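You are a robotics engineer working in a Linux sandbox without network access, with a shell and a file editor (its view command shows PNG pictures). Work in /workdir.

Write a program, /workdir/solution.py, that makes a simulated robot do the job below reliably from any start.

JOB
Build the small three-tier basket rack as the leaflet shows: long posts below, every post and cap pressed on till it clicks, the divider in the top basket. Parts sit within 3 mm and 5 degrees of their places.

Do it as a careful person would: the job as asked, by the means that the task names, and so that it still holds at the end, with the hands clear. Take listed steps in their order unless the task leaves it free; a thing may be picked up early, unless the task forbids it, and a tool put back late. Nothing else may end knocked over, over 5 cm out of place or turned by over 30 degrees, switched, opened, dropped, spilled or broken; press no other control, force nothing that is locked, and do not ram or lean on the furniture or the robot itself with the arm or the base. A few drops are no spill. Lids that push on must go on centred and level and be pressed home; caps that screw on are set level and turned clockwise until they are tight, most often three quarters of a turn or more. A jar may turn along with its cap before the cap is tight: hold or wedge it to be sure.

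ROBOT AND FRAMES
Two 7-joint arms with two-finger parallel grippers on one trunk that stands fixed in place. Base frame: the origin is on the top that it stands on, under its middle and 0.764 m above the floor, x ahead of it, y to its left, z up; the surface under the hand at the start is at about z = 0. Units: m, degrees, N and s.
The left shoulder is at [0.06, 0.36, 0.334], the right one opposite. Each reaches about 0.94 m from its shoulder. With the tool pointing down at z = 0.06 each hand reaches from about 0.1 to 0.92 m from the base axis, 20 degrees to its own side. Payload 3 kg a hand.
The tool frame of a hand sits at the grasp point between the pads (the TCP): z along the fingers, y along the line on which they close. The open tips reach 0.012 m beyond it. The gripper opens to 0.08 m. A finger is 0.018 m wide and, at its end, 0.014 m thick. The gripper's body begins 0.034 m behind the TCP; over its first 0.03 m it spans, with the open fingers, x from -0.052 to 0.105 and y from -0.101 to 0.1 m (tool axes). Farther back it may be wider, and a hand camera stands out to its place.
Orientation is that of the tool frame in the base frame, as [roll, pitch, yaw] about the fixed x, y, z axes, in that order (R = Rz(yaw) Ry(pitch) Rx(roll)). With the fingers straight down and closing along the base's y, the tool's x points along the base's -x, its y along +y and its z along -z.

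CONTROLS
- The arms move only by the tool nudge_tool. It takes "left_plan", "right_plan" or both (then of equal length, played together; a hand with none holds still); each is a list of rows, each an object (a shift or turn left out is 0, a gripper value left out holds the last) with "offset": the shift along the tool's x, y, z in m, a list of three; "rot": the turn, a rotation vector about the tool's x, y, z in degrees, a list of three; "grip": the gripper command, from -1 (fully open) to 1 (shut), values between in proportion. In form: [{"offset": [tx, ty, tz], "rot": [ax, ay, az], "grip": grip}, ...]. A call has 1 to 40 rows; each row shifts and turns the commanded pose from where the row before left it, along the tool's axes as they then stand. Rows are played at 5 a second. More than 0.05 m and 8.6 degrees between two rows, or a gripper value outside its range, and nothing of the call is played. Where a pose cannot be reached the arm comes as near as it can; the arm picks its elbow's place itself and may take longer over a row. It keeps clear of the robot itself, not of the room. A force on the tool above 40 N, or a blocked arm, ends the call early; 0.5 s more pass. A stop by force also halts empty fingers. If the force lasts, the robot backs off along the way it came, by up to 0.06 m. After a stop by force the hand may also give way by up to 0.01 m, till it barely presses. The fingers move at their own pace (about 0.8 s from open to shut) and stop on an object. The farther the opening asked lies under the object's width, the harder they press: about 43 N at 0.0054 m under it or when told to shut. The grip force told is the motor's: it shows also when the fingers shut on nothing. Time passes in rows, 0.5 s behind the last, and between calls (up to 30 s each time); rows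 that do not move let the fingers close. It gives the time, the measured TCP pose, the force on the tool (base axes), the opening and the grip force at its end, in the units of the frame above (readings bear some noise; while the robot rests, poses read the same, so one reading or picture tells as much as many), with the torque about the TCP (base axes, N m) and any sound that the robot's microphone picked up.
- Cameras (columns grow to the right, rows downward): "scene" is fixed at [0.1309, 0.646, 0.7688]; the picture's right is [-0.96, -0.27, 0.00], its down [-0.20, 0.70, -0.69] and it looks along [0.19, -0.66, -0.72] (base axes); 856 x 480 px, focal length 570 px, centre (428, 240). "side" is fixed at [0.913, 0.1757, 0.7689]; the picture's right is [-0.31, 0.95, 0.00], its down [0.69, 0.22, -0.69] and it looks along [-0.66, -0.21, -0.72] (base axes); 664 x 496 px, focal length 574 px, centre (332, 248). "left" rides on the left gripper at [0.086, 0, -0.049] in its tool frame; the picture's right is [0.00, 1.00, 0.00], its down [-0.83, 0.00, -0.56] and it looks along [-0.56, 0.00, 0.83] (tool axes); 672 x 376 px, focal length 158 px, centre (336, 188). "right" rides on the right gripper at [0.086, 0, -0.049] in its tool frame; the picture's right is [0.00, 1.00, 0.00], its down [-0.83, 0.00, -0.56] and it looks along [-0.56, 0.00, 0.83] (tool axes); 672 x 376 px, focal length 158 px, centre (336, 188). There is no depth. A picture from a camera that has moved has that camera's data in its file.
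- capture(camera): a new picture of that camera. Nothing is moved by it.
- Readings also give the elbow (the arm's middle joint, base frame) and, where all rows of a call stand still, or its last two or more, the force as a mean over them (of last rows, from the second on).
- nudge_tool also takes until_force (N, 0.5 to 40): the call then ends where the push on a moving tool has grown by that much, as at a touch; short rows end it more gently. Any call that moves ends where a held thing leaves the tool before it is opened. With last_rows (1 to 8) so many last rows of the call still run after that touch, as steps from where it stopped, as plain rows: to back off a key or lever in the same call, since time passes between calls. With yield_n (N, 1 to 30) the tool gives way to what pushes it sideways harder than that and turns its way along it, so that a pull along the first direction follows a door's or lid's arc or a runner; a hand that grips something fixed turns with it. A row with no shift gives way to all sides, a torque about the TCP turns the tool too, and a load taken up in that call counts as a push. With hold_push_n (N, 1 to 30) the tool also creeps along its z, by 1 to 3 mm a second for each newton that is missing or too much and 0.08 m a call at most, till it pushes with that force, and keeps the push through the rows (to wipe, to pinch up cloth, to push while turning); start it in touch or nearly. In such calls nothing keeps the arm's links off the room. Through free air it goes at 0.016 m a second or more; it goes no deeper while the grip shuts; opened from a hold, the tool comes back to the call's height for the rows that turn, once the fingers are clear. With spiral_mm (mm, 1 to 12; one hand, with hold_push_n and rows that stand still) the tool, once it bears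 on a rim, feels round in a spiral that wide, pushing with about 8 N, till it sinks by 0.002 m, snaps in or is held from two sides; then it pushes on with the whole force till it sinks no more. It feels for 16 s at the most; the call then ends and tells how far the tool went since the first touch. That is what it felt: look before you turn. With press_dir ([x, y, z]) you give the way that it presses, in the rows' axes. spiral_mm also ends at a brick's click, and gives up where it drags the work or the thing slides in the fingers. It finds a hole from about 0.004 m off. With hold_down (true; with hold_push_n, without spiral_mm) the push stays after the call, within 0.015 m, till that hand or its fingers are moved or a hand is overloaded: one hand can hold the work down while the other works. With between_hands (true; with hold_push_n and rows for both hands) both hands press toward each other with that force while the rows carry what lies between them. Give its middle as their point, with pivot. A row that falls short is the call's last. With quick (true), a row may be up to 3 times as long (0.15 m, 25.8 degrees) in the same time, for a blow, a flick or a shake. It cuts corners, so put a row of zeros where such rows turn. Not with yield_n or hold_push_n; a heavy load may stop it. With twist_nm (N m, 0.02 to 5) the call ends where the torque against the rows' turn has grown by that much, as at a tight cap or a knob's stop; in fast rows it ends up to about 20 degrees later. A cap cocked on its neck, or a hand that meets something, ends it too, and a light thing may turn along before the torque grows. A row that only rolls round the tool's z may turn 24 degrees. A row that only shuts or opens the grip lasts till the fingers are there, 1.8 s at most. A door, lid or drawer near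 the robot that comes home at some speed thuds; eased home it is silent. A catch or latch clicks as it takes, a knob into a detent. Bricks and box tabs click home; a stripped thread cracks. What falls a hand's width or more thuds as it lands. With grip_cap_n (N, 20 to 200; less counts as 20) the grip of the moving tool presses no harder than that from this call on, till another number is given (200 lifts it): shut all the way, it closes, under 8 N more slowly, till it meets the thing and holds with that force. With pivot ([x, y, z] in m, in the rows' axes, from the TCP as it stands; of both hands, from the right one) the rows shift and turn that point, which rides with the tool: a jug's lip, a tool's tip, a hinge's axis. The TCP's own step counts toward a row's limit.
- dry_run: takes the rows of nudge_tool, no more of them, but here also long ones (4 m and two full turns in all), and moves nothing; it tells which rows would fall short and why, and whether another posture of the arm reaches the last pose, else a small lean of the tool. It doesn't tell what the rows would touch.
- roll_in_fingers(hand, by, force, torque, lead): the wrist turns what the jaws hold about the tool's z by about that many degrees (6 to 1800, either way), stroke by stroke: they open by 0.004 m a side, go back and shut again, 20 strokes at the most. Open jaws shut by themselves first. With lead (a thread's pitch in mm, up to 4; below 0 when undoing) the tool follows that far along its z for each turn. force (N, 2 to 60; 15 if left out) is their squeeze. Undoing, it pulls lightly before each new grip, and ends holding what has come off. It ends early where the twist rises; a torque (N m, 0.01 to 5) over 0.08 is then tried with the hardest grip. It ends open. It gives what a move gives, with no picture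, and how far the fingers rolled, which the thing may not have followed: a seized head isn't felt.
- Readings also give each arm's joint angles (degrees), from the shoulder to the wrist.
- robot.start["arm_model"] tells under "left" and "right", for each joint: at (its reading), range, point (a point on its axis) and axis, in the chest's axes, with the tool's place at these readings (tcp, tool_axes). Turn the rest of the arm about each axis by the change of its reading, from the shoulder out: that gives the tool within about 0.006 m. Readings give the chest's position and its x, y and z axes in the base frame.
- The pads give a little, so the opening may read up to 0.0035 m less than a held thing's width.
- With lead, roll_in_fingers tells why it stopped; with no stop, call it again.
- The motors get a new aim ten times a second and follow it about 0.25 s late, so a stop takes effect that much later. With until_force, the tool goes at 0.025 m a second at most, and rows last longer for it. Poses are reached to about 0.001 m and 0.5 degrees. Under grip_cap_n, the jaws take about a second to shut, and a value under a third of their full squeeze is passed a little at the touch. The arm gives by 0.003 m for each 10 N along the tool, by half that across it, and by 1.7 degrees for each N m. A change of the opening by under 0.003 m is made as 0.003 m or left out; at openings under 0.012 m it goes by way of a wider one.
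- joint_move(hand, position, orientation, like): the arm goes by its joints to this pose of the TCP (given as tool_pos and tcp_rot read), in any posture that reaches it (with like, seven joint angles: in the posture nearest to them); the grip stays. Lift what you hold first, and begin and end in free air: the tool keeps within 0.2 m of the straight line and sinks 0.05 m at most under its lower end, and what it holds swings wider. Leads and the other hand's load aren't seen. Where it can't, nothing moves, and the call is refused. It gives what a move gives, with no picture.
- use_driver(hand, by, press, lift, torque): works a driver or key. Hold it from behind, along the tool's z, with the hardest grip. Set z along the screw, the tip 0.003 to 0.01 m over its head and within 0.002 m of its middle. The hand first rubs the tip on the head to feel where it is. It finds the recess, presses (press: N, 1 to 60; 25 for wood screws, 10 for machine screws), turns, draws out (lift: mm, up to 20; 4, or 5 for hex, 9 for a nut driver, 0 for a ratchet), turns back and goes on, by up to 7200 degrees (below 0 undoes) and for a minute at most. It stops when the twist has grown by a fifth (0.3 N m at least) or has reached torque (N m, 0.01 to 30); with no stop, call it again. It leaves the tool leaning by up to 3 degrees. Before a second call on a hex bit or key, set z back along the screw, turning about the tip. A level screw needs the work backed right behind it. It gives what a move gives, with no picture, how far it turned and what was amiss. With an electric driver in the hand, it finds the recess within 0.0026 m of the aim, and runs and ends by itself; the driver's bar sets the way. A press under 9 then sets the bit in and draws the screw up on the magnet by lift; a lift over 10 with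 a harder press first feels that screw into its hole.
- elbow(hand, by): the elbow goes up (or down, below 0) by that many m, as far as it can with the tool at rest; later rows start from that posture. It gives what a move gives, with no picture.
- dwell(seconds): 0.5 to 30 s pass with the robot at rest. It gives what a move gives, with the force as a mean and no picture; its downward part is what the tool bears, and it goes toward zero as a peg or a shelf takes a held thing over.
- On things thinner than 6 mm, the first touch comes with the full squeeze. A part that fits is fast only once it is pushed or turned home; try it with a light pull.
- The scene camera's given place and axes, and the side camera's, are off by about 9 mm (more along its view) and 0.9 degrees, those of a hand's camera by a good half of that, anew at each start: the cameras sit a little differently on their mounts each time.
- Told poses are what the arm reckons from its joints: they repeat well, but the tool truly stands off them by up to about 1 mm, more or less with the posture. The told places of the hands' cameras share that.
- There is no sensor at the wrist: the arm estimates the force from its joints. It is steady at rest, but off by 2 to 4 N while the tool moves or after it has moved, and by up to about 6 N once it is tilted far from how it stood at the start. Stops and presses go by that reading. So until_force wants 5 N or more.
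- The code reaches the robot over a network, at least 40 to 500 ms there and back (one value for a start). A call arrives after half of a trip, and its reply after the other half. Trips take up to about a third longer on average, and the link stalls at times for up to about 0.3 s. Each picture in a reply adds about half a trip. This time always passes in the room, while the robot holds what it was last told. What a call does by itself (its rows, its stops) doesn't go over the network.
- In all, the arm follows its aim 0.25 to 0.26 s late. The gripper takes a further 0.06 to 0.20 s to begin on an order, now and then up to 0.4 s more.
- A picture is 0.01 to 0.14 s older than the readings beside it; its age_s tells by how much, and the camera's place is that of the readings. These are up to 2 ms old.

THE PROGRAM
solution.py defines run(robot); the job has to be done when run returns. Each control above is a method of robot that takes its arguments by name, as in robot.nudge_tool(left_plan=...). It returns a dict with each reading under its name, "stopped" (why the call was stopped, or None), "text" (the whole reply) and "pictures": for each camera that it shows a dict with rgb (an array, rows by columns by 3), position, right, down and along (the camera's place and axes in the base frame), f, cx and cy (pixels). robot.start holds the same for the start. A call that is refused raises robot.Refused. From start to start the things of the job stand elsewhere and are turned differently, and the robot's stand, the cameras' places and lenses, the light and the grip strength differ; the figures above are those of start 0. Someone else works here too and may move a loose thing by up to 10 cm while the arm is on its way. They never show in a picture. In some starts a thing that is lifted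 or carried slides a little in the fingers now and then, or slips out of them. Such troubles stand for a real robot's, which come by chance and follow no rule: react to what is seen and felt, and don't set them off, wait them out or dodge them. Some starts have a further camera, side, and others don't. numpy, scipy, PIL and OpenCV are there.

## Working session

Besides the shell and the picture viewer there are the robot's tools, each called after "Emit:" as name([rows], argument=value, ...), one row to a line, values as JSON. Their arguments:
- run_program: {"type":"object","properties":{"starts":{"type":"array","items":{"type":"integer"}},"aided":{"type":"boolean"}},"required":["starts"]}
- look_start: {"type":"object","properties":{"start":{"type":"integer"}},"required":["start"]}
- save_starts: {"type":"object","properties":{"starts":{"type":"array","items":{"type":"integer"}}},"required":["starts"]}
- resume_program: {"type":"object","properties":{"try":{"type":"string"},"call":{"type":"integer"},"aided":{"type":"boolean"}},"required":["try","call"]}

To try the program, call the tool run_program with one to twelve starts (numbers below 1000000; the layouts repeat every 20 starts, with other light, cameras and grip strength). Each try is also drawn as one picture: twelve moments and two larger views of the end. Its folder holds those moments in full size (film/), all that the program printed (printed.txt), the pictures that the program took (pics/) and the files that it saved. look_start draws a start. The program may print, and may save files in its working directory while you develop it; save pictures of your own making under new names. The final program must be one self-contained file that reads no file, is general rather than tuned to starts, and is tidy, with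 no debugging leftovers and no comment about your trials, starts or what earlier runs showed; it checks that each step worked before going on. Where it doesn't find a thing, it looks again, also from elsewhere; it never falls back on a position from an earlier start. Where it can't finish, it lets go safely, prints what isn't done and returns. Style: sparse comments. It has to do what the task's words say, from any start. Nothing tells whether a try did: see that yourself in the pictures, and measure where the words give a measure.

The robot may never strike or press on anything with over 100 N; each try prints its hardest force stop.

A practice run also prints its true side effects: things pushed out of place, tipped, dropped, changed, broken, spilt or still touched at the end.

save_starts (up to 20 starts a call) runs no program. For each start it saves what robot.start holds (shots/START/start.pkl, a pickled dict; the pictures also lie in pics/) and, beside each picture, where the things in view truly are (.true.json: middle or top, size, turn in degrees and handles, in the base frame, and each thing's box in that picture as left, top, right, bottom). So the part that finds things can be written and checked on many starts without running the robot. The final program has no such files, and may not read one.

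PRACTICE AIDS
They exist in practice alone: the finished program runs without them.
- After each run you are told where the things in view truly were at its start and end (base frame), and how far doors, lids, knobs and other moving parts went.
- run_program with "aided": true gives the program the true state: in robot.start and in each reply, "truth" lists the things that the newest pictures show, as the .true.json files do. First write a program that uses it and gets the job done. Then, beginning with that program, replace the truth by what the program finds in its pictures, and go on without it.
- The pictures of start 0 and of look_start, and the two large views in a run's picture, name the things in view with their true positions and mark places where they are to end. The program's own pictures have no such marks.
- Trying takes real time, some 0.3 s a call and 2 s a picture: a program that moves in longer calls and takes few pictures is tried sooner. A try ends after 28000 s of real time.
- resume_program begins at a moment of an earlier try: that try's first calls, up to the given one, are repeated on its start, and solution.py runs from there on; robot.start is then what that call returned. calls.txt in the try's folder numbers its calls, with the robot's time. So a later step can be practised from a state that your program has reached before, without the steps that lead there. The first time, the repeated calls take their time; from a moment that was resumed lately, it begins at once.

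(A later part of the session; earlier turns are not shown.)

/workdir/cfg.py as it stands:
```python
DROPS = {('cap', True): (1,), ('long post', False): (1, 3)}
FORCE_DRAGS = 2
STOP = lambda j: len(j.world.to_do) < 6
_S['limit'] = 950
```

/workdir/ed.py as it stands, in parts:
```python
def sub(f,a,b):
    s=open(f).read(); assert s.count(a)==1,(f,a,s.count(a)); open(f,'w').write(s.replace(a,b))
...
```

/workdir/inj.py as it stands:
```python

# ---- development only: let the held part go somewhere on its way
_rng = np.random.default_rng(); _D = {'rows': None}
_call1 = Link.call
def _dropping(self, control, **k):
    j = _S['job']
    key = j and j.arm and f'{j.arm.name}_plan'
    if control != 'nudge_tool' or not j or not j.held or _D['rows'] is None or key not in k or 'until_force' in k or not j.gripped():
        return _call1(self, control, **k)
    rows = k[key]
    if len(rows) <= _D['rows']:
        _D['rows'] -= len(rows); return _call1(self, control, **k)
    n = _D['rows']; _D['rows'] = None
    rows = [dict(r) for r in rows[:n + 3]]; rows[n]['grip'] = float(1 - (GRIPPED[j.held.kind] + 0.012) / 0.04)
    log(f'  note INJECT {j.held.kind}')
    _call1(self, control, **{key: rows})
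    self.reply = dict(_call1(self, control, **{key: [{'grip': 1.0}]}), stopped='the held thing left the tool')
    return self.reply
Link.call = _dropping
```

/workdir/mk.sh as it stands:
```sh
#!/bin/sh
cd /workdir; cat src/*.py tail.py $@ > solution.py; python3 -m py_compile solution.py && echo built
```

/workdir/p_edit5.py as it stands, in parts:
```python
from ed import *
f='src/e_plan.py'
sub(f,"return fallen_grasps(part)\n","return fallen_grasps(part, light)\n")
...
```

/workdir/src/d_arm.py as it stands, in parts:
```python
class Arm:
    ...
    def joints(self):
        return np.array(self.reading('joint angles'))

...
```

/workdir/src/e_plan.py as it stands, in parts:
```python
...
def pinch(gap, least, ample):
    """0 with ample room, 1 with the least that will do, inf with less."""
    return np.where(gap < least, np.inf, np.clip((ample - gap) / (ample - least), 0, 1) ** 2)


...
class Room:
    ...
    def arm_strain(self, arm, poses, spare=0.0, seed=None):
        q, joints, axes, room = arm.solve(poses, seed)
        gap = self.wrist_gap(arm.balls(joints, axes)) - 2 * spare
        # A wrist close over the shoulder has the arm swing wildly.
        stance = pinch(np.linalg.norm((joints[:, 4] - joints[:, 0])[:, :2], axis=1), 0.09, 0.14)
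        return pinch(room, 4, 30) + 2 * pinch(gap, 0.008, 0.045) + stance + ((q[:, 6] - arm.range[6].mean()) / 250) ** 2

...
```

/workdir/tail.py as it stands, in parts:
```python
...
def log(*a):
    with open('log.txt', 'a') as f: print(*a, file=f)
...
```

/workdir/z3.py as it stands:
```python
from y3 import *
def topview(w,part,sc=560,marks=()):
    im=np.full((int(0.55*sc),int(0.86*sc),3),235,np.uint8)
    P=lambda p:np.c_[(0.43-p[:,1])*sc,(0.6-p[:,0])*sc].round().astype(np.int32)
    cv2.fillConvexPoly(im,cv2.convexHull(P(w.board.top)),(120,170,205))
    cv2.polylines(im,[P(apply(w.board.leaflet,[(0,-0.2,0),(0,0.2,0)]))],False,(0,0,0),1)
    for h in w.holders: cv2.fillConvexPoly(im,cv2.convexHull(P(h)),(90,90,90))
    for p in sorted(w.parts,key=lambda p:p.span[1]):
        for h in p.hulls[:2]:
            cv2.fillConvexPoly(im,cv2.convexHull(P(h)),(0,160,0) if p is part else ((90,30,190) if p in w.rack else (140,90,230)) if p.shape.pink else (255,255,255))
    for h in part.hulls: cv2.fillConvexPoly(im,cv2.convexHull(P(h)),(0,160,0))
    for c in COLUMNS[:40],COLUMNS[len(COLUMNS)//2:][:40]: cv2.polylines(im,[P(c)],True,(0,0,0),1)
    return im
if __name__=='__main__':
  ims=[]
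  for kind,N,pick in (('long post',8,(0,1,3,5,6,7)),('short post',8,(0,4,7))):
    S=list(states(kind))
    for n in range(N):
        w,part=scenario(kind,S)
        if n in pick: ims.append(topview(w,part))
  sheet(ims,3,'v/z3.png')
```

```bash
cd /workdir && cat src/b_vision.py src/c_find.py
```

```text
CAMERA = pose((0.086, 0, -0.049), turn('y', -34.2) @ turn('z', 90))
PALM_ROW = 305
SWELL = 0.5
HOLD_DOUBT = {'long post': (0.5, 0.5, 0.2, 0.3, 1.5, 0.01), 'short post': (0.5, 0.5, 0.2, 0.3, 1.5, 0.01),
              'cap': (0.2, 0.3, 1, 0.3, 1, 0.01), 'basket': (3, 1.5, 2, 3, 3, 1), 'divider': (1, 0.7, 1.5, 0.5, 3, 0.5),
              'sideways': (1, 0.3, 1.5, 0.3, 1.5, 0.01)}


class Camera:
    """What is learnt about a hand camera: its true seat on the mount, and the board's colour in it."""

    def __init__(self):
        self.seat = np.eye(4)
        self.wood = (0.6, 0.26)


class View:
    def __init__(self, picture, camera, opening):
        u, _, vt = np.linalg.svd(np.array([picture['right'], picture['down'], picture['along']]).T)
        self.told = pose(picture['position'], u @ vt)
        self.tool = self.told @ inverse(CAMERA)
        self.camera = camera
        self.f, self.centre = picture['f'], np.array([picture['cx'], picture['cy']]) - 0.5
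        self.rgb = picture['rgb'].astype(np.float32)
        logs = np.log(cv2.GaussianBlur(self.rgb, (0, 0), 0.6) + 3)
        self.warm, self.red = logs[..., 0] - logs[..., 2], logs[..., 0] - logs[..., 1]
        self.fingers = np.array([box(*b) for b in finger_boxes(opening)]).reshape(2, -1, 3)
        self.grade()

    @property
    def T(self):
        return self.told @ self.camera.seat

    def grade(self):
        """Rates each pixel as basket pink, as white plastic, as wood and as free of the hand."""
        warm, red = self.warm - self.camera.wood[0], self.red - self.camera.wood[1]
        self.pink = np.clip((red - warm / 2 - 0.22) / 0.3, 0, 1)
        self.solid_pink = cv2.morphologyEx(self.pink, cv2.MORPH_CLOSE, np.ones((5, 5)))
        self.white = np.clip((-warm - 0.12) / 0.26, 0, 1) * np.clip(1 - self.pink * 2, 0, 1)
        self.white *= np.clip((self.rgb.mean(2) - 25) / 20, 0, 1) * np.clip((warm + 1.0) / 0.15, 0, 1)
        self.wood = np.exp(-(warm / 0.22) ** 4 - ((red - warm / 2) / 0.1) ** 4)
        self.free = self.uncovered([apply(self.tool, finger) for finger in self.fingers])
        self.free[PALM_ROW:] = 0

    def uncovered(self, hulls, margin=1):
        mask = np.ones(self.warm.shape, np.float32)
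        for hull in hulls:
            pixels, local = self.project(hull)
            pixels = pixels[local[:, 2] > 0.01]
            if len(pixels):
                cv2.fillConvexPoly(mask, cv2.convexHull(pixels.round().astype(np.int32)), 0)
        return cv2.erode(mask, np.ones((3, 3)), iterations=margin)

    def project(self, points):
        local = apply(inverse(self.T), points)
        depth = local[..., 2]
        pixels = local[..., :2] / np.maximum(depth, 1e-3)[..., None] * self.f + self.centre
        return np.where(depth[..., None] > 0.01, pixels, -999.0), local

    @staticmethod
    def read(image, pixels, method=cv2.INTER_LINEAR):
        pixels = np.clip(pixels, -999, 9999).astype(np.float32)
        return cv2.remap(image, pixels[..., 0], pixels[..., 1], method)


def outline(view, part, scene):
    """The part's edges that the view should show: points, tangent-plane normals, weights, crease flags."""
    eye = apply(inverse(part.T), view.T[:3, 3])
    rows = []
    for index, solid in enumerate(part.shape.solids):
        point, step, first, second = solid.edges.transpose(1, 0, 2)
        a, b = ((point - eye) * first).sum(1), ((point - eye) * second).sum(1)
        normal = unit(first * abs(b)[:, None] + second * abs(a)[:, None])
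        rows.append(np.c_[point, step, normal, np.full(len(a), index)][a * b < 0])
    point, step, facing = part.shape.creases.transpose(1, 0, 2)
    shows = (unit(eye - point) * facing).sum(1) > 0.25
    rows.append(np.c_[point, step, unit(np.cross(step, point - eye)), np.full(len(step), -1)][shows])
    rows = np.vstack(rows)
    owner, points, normals = rows[:, 9], apply(part.T, rows[:, :3]), rows[:, 6:9] @ part.T[:3, :3].T
    rays = points - view.T[:3, 3]
    reach = np.linalg.norm(rays, axis=1)
    weights = np.linalg.norm(np.cross(rows[:, 3:6] @ part.T[:3, :3].T, unit(rays)), axis=1) / reach * view.f
    keep = view.read(view.free, view.project(points)[0][None])[0] > 0.9
    beside = rays + normals * (2.0 * reach / view.f)[:, None]
    for other in [part] + [p for p in scene if p is not part]:
        local = inverse(other.T)
        eye, middle = apply(local, view.T[:3, 3]), apply(local, part.middle)
        if other is not part and other.shape.pink and other.shape.solids[1].entry(middle, UP[None])[0] == 0:
            ways = beside @ local[:3, :3].T
            crossing = eye[:2] - ways[:, :2] * eye[2] / ways[:, 2:]
            keep &= (eye[2] + ways[:, 2] > 0) | (abs(crossing) < MOUTH[:2]).all(1)
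            continue
        for index, solid in enumerate(other.shape.solids):
            test = keep & (owner != index) & ((owner >= 0) | (index > 1)) if other is part else keep
            entry = solid.entry(eye, beside[test] @ local[:3, :3].T)
            blends = (other.shape.pink == part.shape.pink) & (owner[test] >= 0)
            keep[np.flatnonzero(test)[entry < np.where(blends, np.inf, 1.0)]] = False
    return points[keep], normals[keep], np.minimum(weights[keep], 3.0) / 3.0, owner[keep] < 0


class Edges:
    """A part's edges in one view, each with the place where the picture shows it."""

    def __init__(self, view, part, scene, reach):
        self.view, self.part, self.swell = view, part, 0.0
        points, normals, self.expected, crease = outline(view, part, scene)
        self.points, self.outer = apply(inverse(part.T), points), ~crease
        self.normal = unit((normals @ view.T[:3, :3])[:, :2])
        self.found, self.weight = view.project(points)[0], np.zeros(len(points))
        if not len(points):
            return
        steps = np.arange(-reach - 2, reach + 2.01, 0.5)
        line = self.found[:, None] + self.normal[:, None] * steps[:, None]
        tangent = (self.normal[:, ::-1] * (1, -1))[:, None]
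        colour = sum(view.read(view.rgb, line + tangent * k, cv2.INTER_CUBIC) for k in (-0.8, 0, 0.8)) / 3
        match = view.read(view.pink if part.shape.pink else view.white, line)
        inside, outside = match[:, :-8], match[:, 8:]
        # A change of brightness alone may be shading, so it counts for little at an outline.
        own = unit(colour[:, :-8])
        change = colour[:, 6:-2] - colour[:, 2:-6]
        change -= np.where(crease, 0.0, 0.75)[:, None, None] * own * (change * own).sum(2, keepdims=True)
        strength = np.linalg.norm(change, axis=2) * 100 / (colour[:, 4:-4].mean(2) + 30)
        gate = np.clip(inside * 2, 0, 1) * np.clip(0.35 + 1.5 * (inside - outside), 0, 1)
        gate[crease] = np.minimum(inside, outside)[crease]
        peak = (strength[:, 1:-1] >= strength[:, :-2]) & (strength[:, 1:-1] > strength[:, 2:])
        sure = (gate * strength ** 2 / (strength ** 2 + 8.0 ** 2))[:, 1:-1] * peak
        best = (sure * np.exp(-0.5 * (steps[5:-5] / reach) ** 2)).argmax(1)
        i = np.arange(len(best))
        a, b, c = (strength[i, best + k] for k in range(3))
        offset = steps[best + 5] + np.clip(0.25 * (a - c) / np.minimum(a - 2 * b + c, -1e-6), -0.25, 0.25)
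        self.found = self.found + self.normal * offset[:, None]
        self.weight = self.expected * sure[i, best] * np.where(crease, 0.6, 1.0)

    def errors(self):
        """Pixel errors, the edge points, and the errors' gradients by those points."""
        points = apply(self.part.T, self.points)
        pixels, local = self.view.project(points)
        depth = np.maximum(local[:, 2:], 0.01)
        gradient = np.c_[self.normal, -(self.normal * local[:, :2]).sum(1, keepdims=True) / depth] * self.view.f / depth
        return ((pixels - self.found) * self.normal).sum(1), points, gradient @ self.view.T[:3, :3].T


class Body:
    """Parts that move as one in a fit, with the doubt in their pose (mm and degrees, about the given frame)."""

    def __init__(self, parts, doubt, frame=None, shown=None):
        self.parts, self.shown = parts, parts if shown is None else shown
        self.start = self.T = pose(parts[0].middle) if frame is None else frame
        scale = np.r_[np.full(3, 1e-3), np.full(3, np.pi / 180)] * doubt
        self.stiffness = np.kron(np.eye(2), self.T[:3, :3]).T / scale[:, None]

    def move(self, step):
        moved = displaced(self.T, step)
        for part in self.parts:
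            part.T = moved @ inverse(self.T) @ part.T
        self.T = moved


def fit(bodies, views, scene, reaches=(5, 3, 2, 2), cameras=()):
    """Moves the bodies (and reseats the cameras) till their edges lie on those in the views."""
    size = 6 * (len(bodies) + len(cameras))
    seat_stiffness = np.diag(1 / np.array([0.006, 0.006, 0.012, 0.012, 0.012, 0.012]))
    for reach in reaches:
        edges = [(i, Edges(v, p, scene, reach)) for i, b in enumerate(bodies) for p in b.shown for v in views]
        for width in (0.6 * reach, 0.35 * reach, 0.2 * reach):
            H, g = np.zeros((size, size)), np.zeros(size)
            priors = [(b.stiffness, difference(b.T, b.start)) for b in bodies]
            priors += [(seat_stiffness, difference(c.seat, np.eye(4))) for c in cameras]
            for i, (stiffness, strain) in enumerate(priors):
                H[6 * i:6 * i + 6, 6 * i:6 * i + 6] = stiffness.T @ stiffness
                g[6 * i:6 * i + 6] = stiffness.T @ stiffness @ strain
            for i, e in edges:
                error, points, gradient = e.errors()
                J = np.zeros((len(error), size))
                J[:, 6 * i:6 * i + 6] = np.c_[gradient, np.cross(points - bodies[i].T[:3, 3], gradient)]
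                if e.view.camera in cameras:
                    k, axes = 6 * (len(bodies) + cameras.index(e.view.camera)), e.view.told[:3, :3]
                    J[:, k:k + 6] = -np.c_[gradient @ axes, np.cross(points - e.view.T[:3, 3], gradient) @ axes]
                weight = e.weight / (1 + ((error + e.swell * e.outer) / width) ** 2) / (0.22 * reach) ** 2
                # Blur swells an outline by an amount that depends on its background; that is fitted out.
                outer = weight * e.outer
                firmness, pull = outer.sum() + SWELL ** -2, J.T @ outer
                e.swell = -(outer @ error) / firmness
                H += J.T @ (J * weight[:, None]) - np.outer(pull, pull) / firmness
                g += J.T @ (error * weight) + pull * e.swell
            step = -np.linalg.solve(H, g)
            for i, body in enumerate(bodies):
                body.move(step[6 * i:6 * i + 6])
            for i, camera in enumerate(cameras, len(bodies)):
                camera.seat = displaced(camera.seat, step[6 * i:6 * i + 6])


def support(parts, views, scene):
    """How much of the parts' outline the views confirm, and how much they should show (in 3 px lengths)."""
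    seen = expected = 0.0
    for e in (Edges(view, part, scene, 2) for part in parts for view in views):
        good = np.clip(2.2 * e.weight, 0, e.expected) * np.exp(-(e.errors()[0] / 1.1) ** 4)
        seen, expected = seen + good[e.outer].sum(), expected + e.expected[e.outer].sum()
    return seen, expected


def share(parts, views, scene):
    seen, expected = support(parts, views, scene)
    return seen / (expected + 2.0)


def absent(parts, views, scene, least=0.35):
    """Whether the views should show the parts, and do not."""
    seen, expected = support(parts, views, scene)
    return seen < least * (expected - 7)


def slide(view, post):
    """How far along itself a held post is off: its shoulder, in the hand's shadow, ends in a step to light."""
    front = unit(apply(inverse(post.T), view.T[:3, 3]) * (1, 1, 0)) * RADIUS[post.kind]
    shifts = np.arange(-0.012, 0.006, 0.0001)
    heights = (LENGTH[post.kind] - SPIGOT - CHAMFER + shifts)[:, None] * UP
    lines = np.array([turn('z', yaw) @ front + heights for yaw in range(-15, 16, 5)])
    light = np.log(view.read(view.rgb.mean(2), view.project(apply(post.T, lines))[0], cv2.INTER_CUBIC).mean(0) + 20)
    step = -ndimage.gaussian_filter1d(light, 5, order=1)
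    return shifts[step.argmax()] if step.max() > 0.002 else 0.0


def fit_held(view, part, scene):
    """Measures a part in the fingers, where it may have slid or swung."""
    start, best = inverse(view.tool) @ part.T, (-1.0, part.T)
    from_above = start[2, 2] < -0.8
    doubt = HOLD_DOUBT[part.kind if from_above or part.kind not in ROUND else 'sideways']
    for swing in (0,) if part.kind == 'cap' else (0, -10, 10, -20, 20, -32, 32):
        part.T = view.tool @ pose(rotation=turn('y', swing)) @ start
        for _ in range(2):
            if 'post' in part.kind and from_above:
                part.T = part.T @ pose(UP * slide(view, part))
            fit([Body([part], doubt, upright(view.tool, part.T[:3, 2]))], [view], scene, (8, 5, 3, 2))
        best = max(best, (share([part], [view], scene) - 0.25 * bool(swing), part.T), key=lambda b: b[0])
        if best[0] > 0.4 and not swing:
            break
    part.T = best[1]

CELL = 0.002
GRID = np.stack(np.meshgrid(np.arange(0.08, 0.7, CELL), np.arange(-0.6, 0.6, CELL), [0.0], indexing='ij'), -1)[:, :, 0]
COARSE = GRID[::2, ::2]


def section(views, cells, layers, masks, doubt=0.1):
    """A map of the cells: the mean of the layers over the views that see each, the nearer counting more."""
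    total, weights = 0.0, doubt
    for view, layer, mask in zip(views, layers, masks):
        pixels, local = view.project(cells)
        weight = view.read(mask, pixels) * 0.1 / (0.04 + (local ** 2).sum(-1))
        total, weights = total + weight * view.read(layer, pixels), weights + weight
    return (total / weights).astype(np.float32)


def unhidden(views, parts):
    hulls = [hull for part in parts for hull in part.hulls]
    return [view.free * view.uncovered(hulls) for view in views]


def learn_wood(camera, views):
    """Takes the commonest warm colour in front of the robot for the board's."""
    samples = []
    for view in views:
        pixels = view.project(GRID[40:220:2, 100:-100:2] + UP * BOARD_Z)[0]
        warm, red, free = (view.read(image, pixels) for image in (view.warm, view.red, view.free))
        samples.append(np.c_[warm.ravel(), red.ravel()][((free > 0.9) & (red - warm / 2 < 0.12)).ravel()])
    samples = np.vstack(samples)
    camera.wood = np.median(samples[samples[:, 0] > np.percentile(samples[:, 0], 80) - 0.25], 0).tolist()
    for view in views:
        view.grade()


class Board:
    def __init__(self, views):
        wood = section(views, GRID + UP * BOARD_Z, [v.wood for v in views], [v.free * (1 - v.pink) for v in views])
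        wood = ndimage.binary_opening(wood > 0.5)
        labels, count = ndimage.label(ndimage.binary_dilation(wood, iterations=2))
        labels *= wood
        sizes = np.bincount(labels.ravel())[1:]
        if not count or sizes.max() * CELL ** 2 < 0.04:
            raise Trouble('the board is not in sight')
        cells = GRID[labels == sizes.argmax() + 1][:, :2].astype(np.float32)
        middle, size, angle = cv2.minAreaRect(cells)
        quarters = round(angle / 90)
        self.T = pose((*middle, BOARD_Z), turn('z', angle - 90 * quarters))
        self.half = np.roll(size, quarters) / 2
        steps = np.linspace(-1, 1, 15)
        self.top = apply(self.T, [(x * self.half[0], y * self.half[1], 0) for x in steps for y in steps])
        self.leaflet = self.behind(0.01, 25, 0)

    def margin(self, points):
        """How far the points lie inside its edges."""
        return (self.half - abs(apply(inverse(self.T), points)[..., :2])).min(-1)

    def behind(self, gap, slope, skew):
        """A plane that leans back from beyond the far edge; its x axis points away from the robot."""
        return self.T @ pose((self.half[0] + gap, 0, -BOARD_Z), turn('z', skew) @ turn('y', slope))

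    def find_leaflet(self, views, masks):
        """Its plane is the one on which the views agree about the printed pictures."""
        sheet = np.stack(np.meshgrid(0.0, np.arange(-0.2, 0.2, 0.003), np.arange(0.02, 0.24, 0.003)), -1)[:, 0]

        def discord(setting):
            pixels = [v.project(apply(self.behind(*setting), sheet))[0] for v in views]
            seen = np.array([View.read(mask, p) for mask, p in zip(masks, pixels)])
            pink = np.array([View.read(v.pink, p) for v, p in zip(views, pixels)]) * seen
            return 1 - (pink * (pink.sum(0) - pink)).sum() / ((pink ** 2 * (seen.sum(0) - seen)).sum() + 1e-6)

        rough = min(product(np.arange(0.0, 0.08, 0.008), range(15, 41, 5), [0]), key=discord)
        simplex = rough + np.vstack([np.zeros(3), np.diag([0.006, 3, 2])])
        best = optimize.minimize(discord, rough, method='Nelder-Mead',
                                 options={'initial_simplex': simplex, 'xatol': 0.1, 'fatol': 1e-3})
        if best.fun < 0.3:
            self.leaflet = self.behind(*best.x)

    def ground(self, points):
        """The height of the board or the table under the points."""
        return np.where(self.margin(points) > -0.002, BOARD_Z, 0.0)

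    def headroom(self, points):
        """Distances from the ground, and from the leaflet and whatever may stand behind and beside the board."""
        x, y, z = np.moveaxis(apply(inverse(self.T), points), -1, 0)
        clutter = np.maximum(np.minimum(self.half[0] - x, self.half[1] - abs(y)) + 0.045, z - 0.06)
        ends = (self.half[1] + 0.1 - abs(y)) * 0.87 + z * 0.5
        around = np.minimum.reduce([clutter, ends, -apply(inverse(self.leaflet), points)[..., 0]])
        return points[..., 2] - self.ground(points), np.maximum(around, z - 0.36)


def basket_spots(views, z):
    """Poses at which a pink rim seems to lie at height z, the likeliest first."""
    pink = section(views, COARSE + UP * z, [v.solid_pink for v in views], [v.free for v in views])
    offsets = np.stack(np.meshgrid(*[np.arange(-36, 37) * 2 * CELL] * 2, indexing='ij'), -1)
    yaws, scores = np.arange(0, 180, 3), []
    for yaw in yaws:
        outside = (abs(offsets @ turn('z', yaw)[:2, :2]) - RIM).max(-1)
        rim, around = (outside < 0) & (outside > -0.02), (outside > 0.002) & (outside < 0.018)
        scores.append(cv2.filter2D(pink ** 2, -1, rim / rim.sum() - around / around.sum()))
    best, which, spots = np.max(scores, 0), np.argmax(scores, 0), []
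    while best.max() > 0.3 and len(spots) < 6:
        cell = np.unravel_index(best.argmax(), best.shape)
        spots.append(pose(COARSE[cell] + UP * z, turn('z', yaws[which[cell]])))
        best[np.linalg.norm(COARSE - COARSE[cell], axis=-1) < 0.12] = 0
    return spots


def standing(kind, T):
    """A basket that stands level on the board, about at that pose."""
    return Part(kind, pose((*T[:2, 3], BOARD_Z + SHAPES[kind].height), turn('z', heading(T))))


def resting(part, reach=5.0):
    """A body for a part that lies on a level top: free to slide, and to turn unless that changes nothing."""
    spin = 0.01 if part.kind in ROUND and lean(part.T) < 5 else reach
    return Body([part], (reach, reach, 0.5, 0.01, 0.01, spin))


def nearest(views, point, count):
    sees = [v for v in views if v.read(v.free, v.project(np.array([[point]]))[0])[0, 0] > 0.9]
    return sorted(sees, key=lambda v: np.linalg.norm(v.T[:3, 3] - point))[:count]


def white_spots(views, board, hidden_by):
    """Round and slim white patches just over the board: (place, heading, slim)."""
    masks = [mask * (1 - v.pink) * cv2.erode(1 - v.uncovered([board.top]), np.ones((7, 7)))
             for v, mask in zip(views, unhidden(views, hidden_by))]
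    white = section(views, GRID + UP * (BOARD_Z + 0.008), [v.white for v in views], masks)
    offsets = np.stack(np.meshgrid(*[np.arange(-24, 25) * CELL] * 2, indexing='ij'), -1)

    def contrast(core, around):
        return cv2.filter2D(white, -1, core / core.sum() - around / around.sum())

    radius, yaws = np.linalg.norm(offsets, axis=-1), np.arange(0, 180, 7.5)
    blobs = contrast(radius < 0.007, (radius > 0.012) & (radius < 0.02))[None]
    bars = [abs(offsets @ turn('z', yaw)[:2, :2]).transpose(2, 0, 1) for yaw in yaws]
    bars = np.array([contrast((u < 0.045) & (v < 0.004), (u < 0.045) & (v > 0.011) & (v < 0.018)) for u, v in bars])
    spots = []
    for scores, least, apart in ((blobs, 0.18, 7), (bars, 0.25, 21)):
        best = scores.max(0)
        for i, j in zip(*np.nonzero((best == ndimage.maximum_filter(best, apart)) & (best > least))):
            spots.append((GRID[i, j] + UP * BOARD_Z, yaws[scores[:, i, j].argmax()], scores is bars))
    return spots


def overlap(a, b):
    """Whether two parts would take up much of the same room."""
    gaps = cKDTree(apply(a.T, a.shape.skin)).query(apply(b.T, b.shape.skin))[0]
    return (gaps < 0.005).mean() > 0.3


def adrift(part):
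    """A body for a part that may lie in any way."""
    return Body([part], (5, 5, 5, 8, 8, 0.01 if part.kind in ROUND else 8), pose(part.middle, part.T[:3, :3]))


def merit(part, body, views, scene, reaches):
    """Fits the part, and tells by how much the views bear it out; below 0 if they do not."""
    close = nearest(views, part.middle, 8)
    fit([body(part)], close, scene, reaches)
    seen, expected = support([part], close, scene)
    return seen - 0.42 * (expected + 10)


def find_standing(views, board, scene, wanted):
    """Tries each wanted kind upright at each white spot, and keeps what the views bear out best."""
    found, wanted = [], [kind for kind in wanted if kind != 'basket']
    spots = white_spots(views, board, [p for p in scene if not p.shape.pink]) if wanted else []
    tried = [Part(kind, pose(spot, turn('z', yaw))) for spot, yaw, slim in spots
             for kind in sorted(set(wanted)) if slim == (kind == 'divider')]
    for rating, part in sorted(((merit(p, resting, views, scene, (4, 2)), p) for p in tried), key=lambda r: -r[0]):
        if rating > 0 and part.kind in wanted and not any(overlap(other, part) for other in found):
            found.append(part)
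            wanted.remove(part.kind)
    return found


def unexplained(views, board, scene, pink):
    """Rates the space over the board by how well the views bear out a further part of that colour in each cell."""
    if pink:
        layers, masks = [4 * v.solid_pink - 3 for v in views], unhidden(views, scene)
    else:
        backdrop = [board.top] + [hull for p in scene if p.shape.pink for hull in p.hulls]
        layers = [v.white - 3 * v.wood - 0.5 * v.pink for v in views]
        masks = [mask * (1 - v.uncovered(backdrop, 0))
                 for v, mask in zip(views, unhidden(views, [p for p in scene if not p.shape.pink]))]
    layers = [cv2.dilate(layer, np.ones((3, 3))) for layer in layers]
    space = np.stack([section(views, COARSE + UP * z, layers, masks, 2.0) for z in np.arange(0, 0.33, 2 * CELL)], -1)
    return np.where(board.margin(COARSE)[..., None] > -0.08, space, -1)


def likely_poses(kind, space, count=6):
    """Distinct poses at which the part would fill well rated cells, found by climbing from many random ones."""
    rng, cells = np.random.default_rng(0), np.argwhere(space > 0.7 * max(space.max(), 0.3))
    if not len(cells):
        return []
    middle = Part(kind, np.eye(4)).middle
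    probes = rng.permutation(SHAPES[kind].skin)[:80] - middle
    probes -= np.clip(probes, -0.002, 0.002)

    def rate(places, turns):
        points = places[:, None] + probes @ turns.transpose(0, 2, 1) - COARSE[0, 0]
        return ndimage.map_coordinates(space, points.transpose(2, 0, 1) / (2 * CELL), order=1, cval=-1).mean(1)

    turns = Rotation.from_quat(rng.normal(size=(20000, 4))).as_matrix()
    places = COARSE[0, 0] + rng.choice(cells, len(turns)) * 2 * CELL - (turns @ rng.choice(probes, len(turns))[..., None])[..., 0]
    rating = rate(places, turns)
    for step in np.geomspace(1, 0.05, 150):
        best = np.argsort(-rating)[:400]
        places, turns, rating = places[best], turns[best], rating[best]
        moved = places + rng.normal(size=places.shape) * 0.008 * step
        turned = Rotation.from_rotvec(rng.normal(size=places.shape) * 0.15 * step).as_matrix() @ turns
        new = rate(moved, turned)
        better = new > rating
        places[better], turns[better], rating[better] = moved[better], turned[better], new[better]
    poses = []
    for i in np.argsort(-rating):
        T = pose(places[i] - turns[i] @ middle, turns[i])
        if rating[i] > 0.05 and len(poses) < count and all(apart(kind, T, other) > 0.015 for other in poses):
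            poses.append(T)
    return poses


def apart(kind, A, B):
    """How far a part's corners lie from each other in the two poses, its symmetries aside."""
    corners = np.outer([0, LENGTH[kind]], UP) if kind in ROUND else SHAPES[kind].vertices
    return min(np.linalg.norm(apply(A @ pose(rotation=turn('z', yaw)), corners) - apply(B, corners), axis=1).max()
               for yaw in (0, 180))


def find_fallen(views, board, scene, wanted):
    """Finds wanted parts in whatever way they lie."""
    found, wanted = [], list(wanted)
    for pink in (True, False):
        while kinds := sorted({kind for kind in wanted if (kind == 'basket') == pink}):
            known = scene + found
            space = unexplained(views, board, known, pink)
            tried = [Part(kind, T) for kind in kinds for T in likely_poses(kind, space)]
            rated = [(merit(p, adrift, views, known, (8, 8, 5, 3, 2) if pink else (5, 3, 2)), p) for p in tried]
            rated = [(rating, p) for rating, p in rated if rating > 0 and not any(overlap(q, p) for q in known)]
            if not rated:
                break
            found.append(max(rated, key=lambda r: r[0])[1])
            wanted.remove(found[-1].kind)
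    return found


def right_way_up(cap, views, scene):
    """A cap looks much the same lying as standing, so both are tried."""
    ways = [np.eye(3)] + [turn('z', yaw) @ turn('y', 90) for yaw in range(0, 360, 45)]
    tried = [Part('cap', pose(cap.middle - axes[:, 2] * LENGTH['cap'] / 2, axes)) for axes in ways]
    others = [p for p in scene if p is not cap]
    ratings = [merit(p, adrift, views, others, (3, 2)) for p in tried]
    cap.T = tried[np.argmax(ratings * np.r_[1.15, np.ones(8)])].T


def bed(part, views, scene):
    """Sets a part squarely on the board or on a basket's floor, if it lies about so."""
    axis = part.T[:3, 2]
    square = unit(axis * (1, 1, 0)) if part.kind in ROUND and lean(part.T) > 45 else UP
    swing = Rotation.align_vectors([square], [axis])[0].as_matrix()
    level = Part(part.kind, pose(part.middle, swing) @ pose(-part.middle) @ part.T)
    for z in [BOARD_Z] + [p.span[0] + FLOOR for p in scene if p is not part and p.covers(part.middle)]:
        T = raised(level.T, z - level.span[0])
        if apart(part.kind, T, part.T) < 0.0035:
            part.T = T
            fit([resting(part)], nearest(views, part.middle, 8), scene, (3, 2))
```

```bash
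cd /workdir && ./mk.sh && (timeout 400 python3 z6.py 1 14 long_post > /tmp/a.txt 2>&1 & timeout 400 python3 z6.py 2 14 cap > /tmp/b.txt 2>&1; wait; cat /tmp/a.txt /tmp/b.txt)
```

```text
built
long post right pitch 90 put 0.2 dir [0.9 0.3 0. ] (3, 'z 0.50', np.float64(82.0), array([ 51,  33,  18, 113, -17,  37, -32]), array([  64,   30,   26,  135, -116,   94,  -21]), 46) 0s back 15.0
long post right pitch 90 put 0.1 dir [ 1.  0. -0.] (3, 'z 0.50', np.float64(13.0), array([ 52,  25,  17, 126, -14,  31, -11]), array([ 90,  35,   3, 128, -88,  92, -17]), 47) 0s back 12.0
long post right pitch 65 put 0.0 dir [ 0.6 -0.7 -0.4] (3, 'z 0.43', np.float64(7.0), array([ 70,  28,  -2, 129, -33,  -3,  31]), array([ 64,  41,  24, 100, -51, 104, -21]), 39) 0s back 6.0
long post right pitch 105 put 0.1 dir [ 0.7 -0.6  0.3] (3, 'z 0.21', np.float64(6.0), array([ 48,  34,  19, 108, -22,  55, -15]), array([ 85,  54,   8,  93, -66, 128, -28]), 24) 0s back 7.0
long post left pitch 78 put 0.0 dir [ 0.7  0.6 -0.2] (3, 'z 0.20', np.float64(9.0), array([ 60,  13,  13, 147, -51,  21,  74]), array([ 67,  37,  24, 111, -59, 109, -21]), 29) 0s back 6.0
long post right pitch 90 put 0.5 dir [ 1.  -0.2 -0. ] (3, 'z 0.25', np.float64(44.0), array([  55,   31,   19,  118,  -18,   34, -196]), array([ 45,  36,  44, 149, -88, 114,  -2]), 35) 0s back 11.0
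long post right pitch 90 put 0.0 dir [ 0.8 -0.6  0. ] (3, 'z 0.50', np.float64(9.0), array([  54,   31,   19,  117,  -17,   35, -187]), array([ 77,  52,  15,  96, -63, 118, -23]), 53) 0s back 6.0
long post right pitch 78 put 0.1 dir [ 1.  -0.  -0.2] (3, 'z 0.48', np.float64(13.0), array([ 63,  19,  13, 138, -41,  21,  91]), array([ 77,  26,  13, 132, -89,  84, -23]), 54) 0s back 8.0
cap right pitch 105 put 0.2 dir [ 0.6 -0.8  0.3] (4, 'z 0.29', np.float64(5.0), array([51, 41, 18, 96, -1, 55, 45]), array([ 83,  41,  11,  99, -55, 139, -28]), 37) 1s back 7.0
cap left pitch 65 put 0.7 dir [-0.   0.9 -0.4] (3, 'z 0.28', np.float64(16.0), array([  49,    3,  -15,  159,   92,   20, -154]), array([ 59,  35,  20,  87, -22, 125,  -8]), 22) 0s back 10.0
cap left pitch 90 put 0.4 dir [0.5 0.9 0. ] (3, 'z 0.30', np.float64(12.0), array([  13,   10,    2,  151,  -30,   18, -174]), array([ 72,  38,  17,  95, -51, 132, -27]), 33) 0s back 8.0
cap left pitch 105 put 0.4 dir [0.6 0.7 0.3] (3, 'z 0.31', np.float64(27.0), array([ 26,  10, -19, 156, -66,   1, -98]), array([ 79,  35,  15, 110, -54, 136, -23]), 27) 0s back 7.0
cap left pitch 105 put 0.2 dir [0.6 0.7 0.3] (3, 'z 0.31', np.float64(12.0), array([  25,   14,   -8,  149,  -43,    5, -117]), array([ 81,  40,  11, 102, -61, 136, -30]), 28) 0s back 7.0
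cap right pitch 78 put 1.6 dir [ 1.  -0.2 -0.2] (3, 'z 0.27', np.float64(15.0), array([ 28,   3,  -3, 160,  57,  14, -72]), array([ 55, -31,  49, 169, -53,  74, -39]), 36) 0s back 5.0
```

```bash
cd /workdir && cat ed.py sh.sh lg.py && python3 - <<'E'
import re,glob,numpy as np
Q=[]
for f in glob.glob('runs/021*/log.txt')+glob.glob('runs/021*/*/log.txt'):
    for l in open(f):
        m=re.search(r'joint_move.*\[\s*((?:-?\d+\s*){7})\]',l)
        if m: Q.append([int(x) for x in m.group(1).split()])
Q=np.array(Q); print(len(Q)); print(np.percentile(Q,[0,1,10,50,90,99,100],axis=0))
E
ls runs | tail -15
```

```text
def sub(f,a,b):
    s=open(f).read(); assert s.count(a)==1,(f,a,s.count(a)); open(f,'w').write(s.replace(a,b))
def between(f,a,b,new):
    s=open(f).read(); assert s.count(a)==1,(f,a,s.count(a)); i=s.index(a); j=s.index(b,i+1) if b else len(s)
    open(f,'w').write(s[:i]+new+s[j:])
show () 
{ 
    awk -v a=$2 -v b=$3 '{ if (match($0,/^  #[0-9]+/)) n=substr($0,4,RLENGTH-3)+0; if (n>=a && n<=b) print }' runs/$1/log.txt | grep -v '#.* look ' | cut -c1-${4:-190}
}
# python3 lg.py RUN [all] : compact event log
import sys,re,glob
for d in [f'/workdir/runs/{sys.argv[1]}_start{s}' for s in sys.argv[2:]] or sorted(glob.glob(f'/workdir/runs/{sys.argv[1]}*')):
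    print('==',d.split('/')[-1]); out=[]; last=''
    try: L=open(d+'/log.txt').read().splitlines()
    except OSError: continue
    for l in L:
        m=re.match(r'  #(\d+) t(\d+)',l)
        if m:
            last=f'#{m[1]}'
            if 'heard' in l: out.append('*'+l.split('heard:')[1].split('|')[0].strip())
            if 'stopped' in l and 'as much as was asked' not in l: out.append(f'[{last} '+l[l.index('stopped'):][:90]+']')
        elif l.startswith('take'):
            w=l.split(); out.append(f"\n{last} take {l[5:].split('[')[0]}{'L' if 'left' in l else 'R'} c{w[w.index('cost')+1]}")
        elif l.startswith('  sight'):
            v=[float(x) for x in l.split('[')[1].split(']')[0].split()]; big=max(map(abs,v[:3]))>1.5 or max(map(abs,v[3:]))>2
            out.append('s'+(str(v) if big else ''))
        elif l.startswith('  mounted'):
            out.append('ok')
        elif l.startswith('TROUBLE'): out.append(f'\n{last} '+l)
        elif l.startswith(('put_down','press_pair')): out.append(('\n'+last+' ' if l[1]=='r' else '')+l.strip())
        elif l.startswith('  parts'): out.append('upd missing'+l.split('missing')[1])
        elif l.startswith('Traceback') or 'Error' in l: out.append('\n'+l)
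        elif l.startswith('  note dry'): out.append('d')
        elif l.startswith('  note'): out.append(l[6:])
    print(' '.join(out)); print('end',[l[:14] for l in L if l.startswith('  #') and ' t' in l][-1:])
1250
[[ -28.    -60.    -32.     42.    -74.    -19.   -195.  ]
 [ -27.    -54.    -27.     74.    -37.      9.96 -174.51]
 [  -3.    -34.    -26.     97.    -13.     36.   -129.  ]
 [  34.    -14.     11.    130.     -3.     57.     -5.  ]
 [  47.     28.     20.    157.1     6.     86.     55.  ]
 [  54.     43.     28.    166.     21.     93.    101.  ]
 [  64.     47.     45.    168.     92.     98.    115.  ]]
020_start22
020_start27
020_start7
021_start40
021_start41
021_start42
021_start43
021_start45
021_start47
021_start49
021_start52
021_start53
021_start56
021_start57
021_start58
```

```bash
cd /workdir && python3 - <<'E'
from ed import *
sub('src/e_plan.py',"""        # A wrist close over the shoulder has the arm swing wildly.
        stance = pinch(np.linalg.norm((joints[:, 4] - joints[:, 0])[:, :2], axis=1), 0.09, 0.14)
""","""        # A wrist close over the shoulder, or an upper arm twisted far, has the arm swing wildly.
        stance = pinch(np.linalg.norm((joints[:, 4] - joints[:, 0])[:, :2], axis=1), 0.09, 0.14) + pinch(-abs(q[:, 2]), -75, -40)
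""")
E
./mk.sh && (timeout 400 python3 z6.py 1 14 long_post > /tmp/a.txt 2>&1 & timeout 400 python3 z6.py 2 14 cap > /tmp/b.txt 2>&1; wait; cat /tmp/a.txt /tmp/b.txt | sed 's/np.float64//; s/array//g')
```

```text
built
long post right pitch 120 put 0.7 dir [0.9 0.1 0.5] NO WAY 2s back NO WAY
long post right pitch 90 put 0.2 dir [ 1.  0. -0.] (3, 'z 0.50', (13.0), ([ 52,  25,  17, 126, -14,  31, -11]), ([ 90,  35,   3, 128, -88,  92, -17]), 47) 0s back 12.0
long post right pitch 65 put 0.0 dir [ 0.6 -0.7 -0.4] (3, 'z 0.43', (7.0), ([ 70,  28,  -2, 129, -33,  -3,  31]), ([ 64,  41,  24, 100, -51, 104, -21]), 39) 0s back 6.0
long post right pitch 105 put 0.1 dir [ 0.7 -0.6  0.3] (3, 'z 0.21', (6.0), ([ 48,  34,  19, 108, -22,  55, -15]), ([ 85,  54,   8,  93, -66, 128, -28]), 24) 0s back 7.0
long post left pitch 78 put 0.0 dir [ 0.7  0.6 -0.2] (3, 'z 0.20', (9.0), ([ 60,  13,  13, 147, -51,  21,  74]), ([ 67,  37,  24, 111, -59, 109, -21]), 29) 0s back 6.0
long post right pitch 90 put 0.7 dir [ 0.9 -0.3 -0. ] (3, 'z 0.25', (29.0), ([  55,   31,   19,  118,  -18,   34, -196]), ([ 56,  34,  33, 143, -77, 109,  -3]), 36) 0s back 5.0
long post right pitch 90 put 0.0 dir [ 0.8 -0.6  0. ] (3, 'z 0.50', (9.0), ([  54,   31,   19,  117,  -17,   35, -187]), ([ 77,  52,  15,  96, -63, 118, -23]), 53) 0s back 6.0
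long post right pitch 78 put 0.1 dir [-0.5  0.8 -0.2] (3, 'z 0.20', (7.0), ([ 65,  18,  13, 140, -43,  20,  95]), ([ 28,  18, -12, 141,  75,  87,  20]), 29) 0s back 5.0
cap right pitch 105 put 0.2 dir [ 0.6 -0.8  0.3] (4, 'z 0.29', (5.0), ([51, 41, 18, 96, -1, 55, 45]), ([ 83,  41,  11,  99, -55, 139, -28]), 37) 1s back 7.0
cap left pitch 65 put 0.7 dir [-0.   0.9 -0.4] (3, 'z 0.28', (16.0), ([  49,    3,  -15,  159,   92,   20, -154]), ([ 59,  35,  20,  87, -22, 125,  -8]), 22) 0s back 10.0
cap left pitch 90 put 0.4 dir [0.5 0.9 0. ] (3, 'z 0.30', (12.0), ([  13,   10,    2,  151,  -30,   18, -174]), ([ 72,  38,  17,  95, -51, 132, -27]), 33) 0s back 8.0
cap left pitch 105 put 0.4 dir [0.6 0.7 0.3] (3, 'z 0.31', (27.0), ([ 26,  10, -19, 156, -66,   1, -98]), ([ 79,  35,  15, 110, -54, 136, -23]), 27) 0s back 7.0
cap left pitch 105 put 0.2 dir [0.6 0.7 0.3] (3, 'z 0.31', (12.0), ([  25,   14,   -8,  149,  -43,    5, -117]), ([ 81,  40,  11, 102, -61, 136, -30]), 28) 0s back 7.0
cap right pitch 78 put 1.8 dir [ 1.  -0.2 -0.2] (3, 'z 0.27', (15.0), ([ 28,   3,  -3, 160,  57,  14, -72]), ([ 55, -31,  49, 169, -53,  74, -39]), 36) 0s back 5.0
```

```bash
cd /workdir && ./mk.sh inj.py inj2.py cfg.py
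```

```text
built
```

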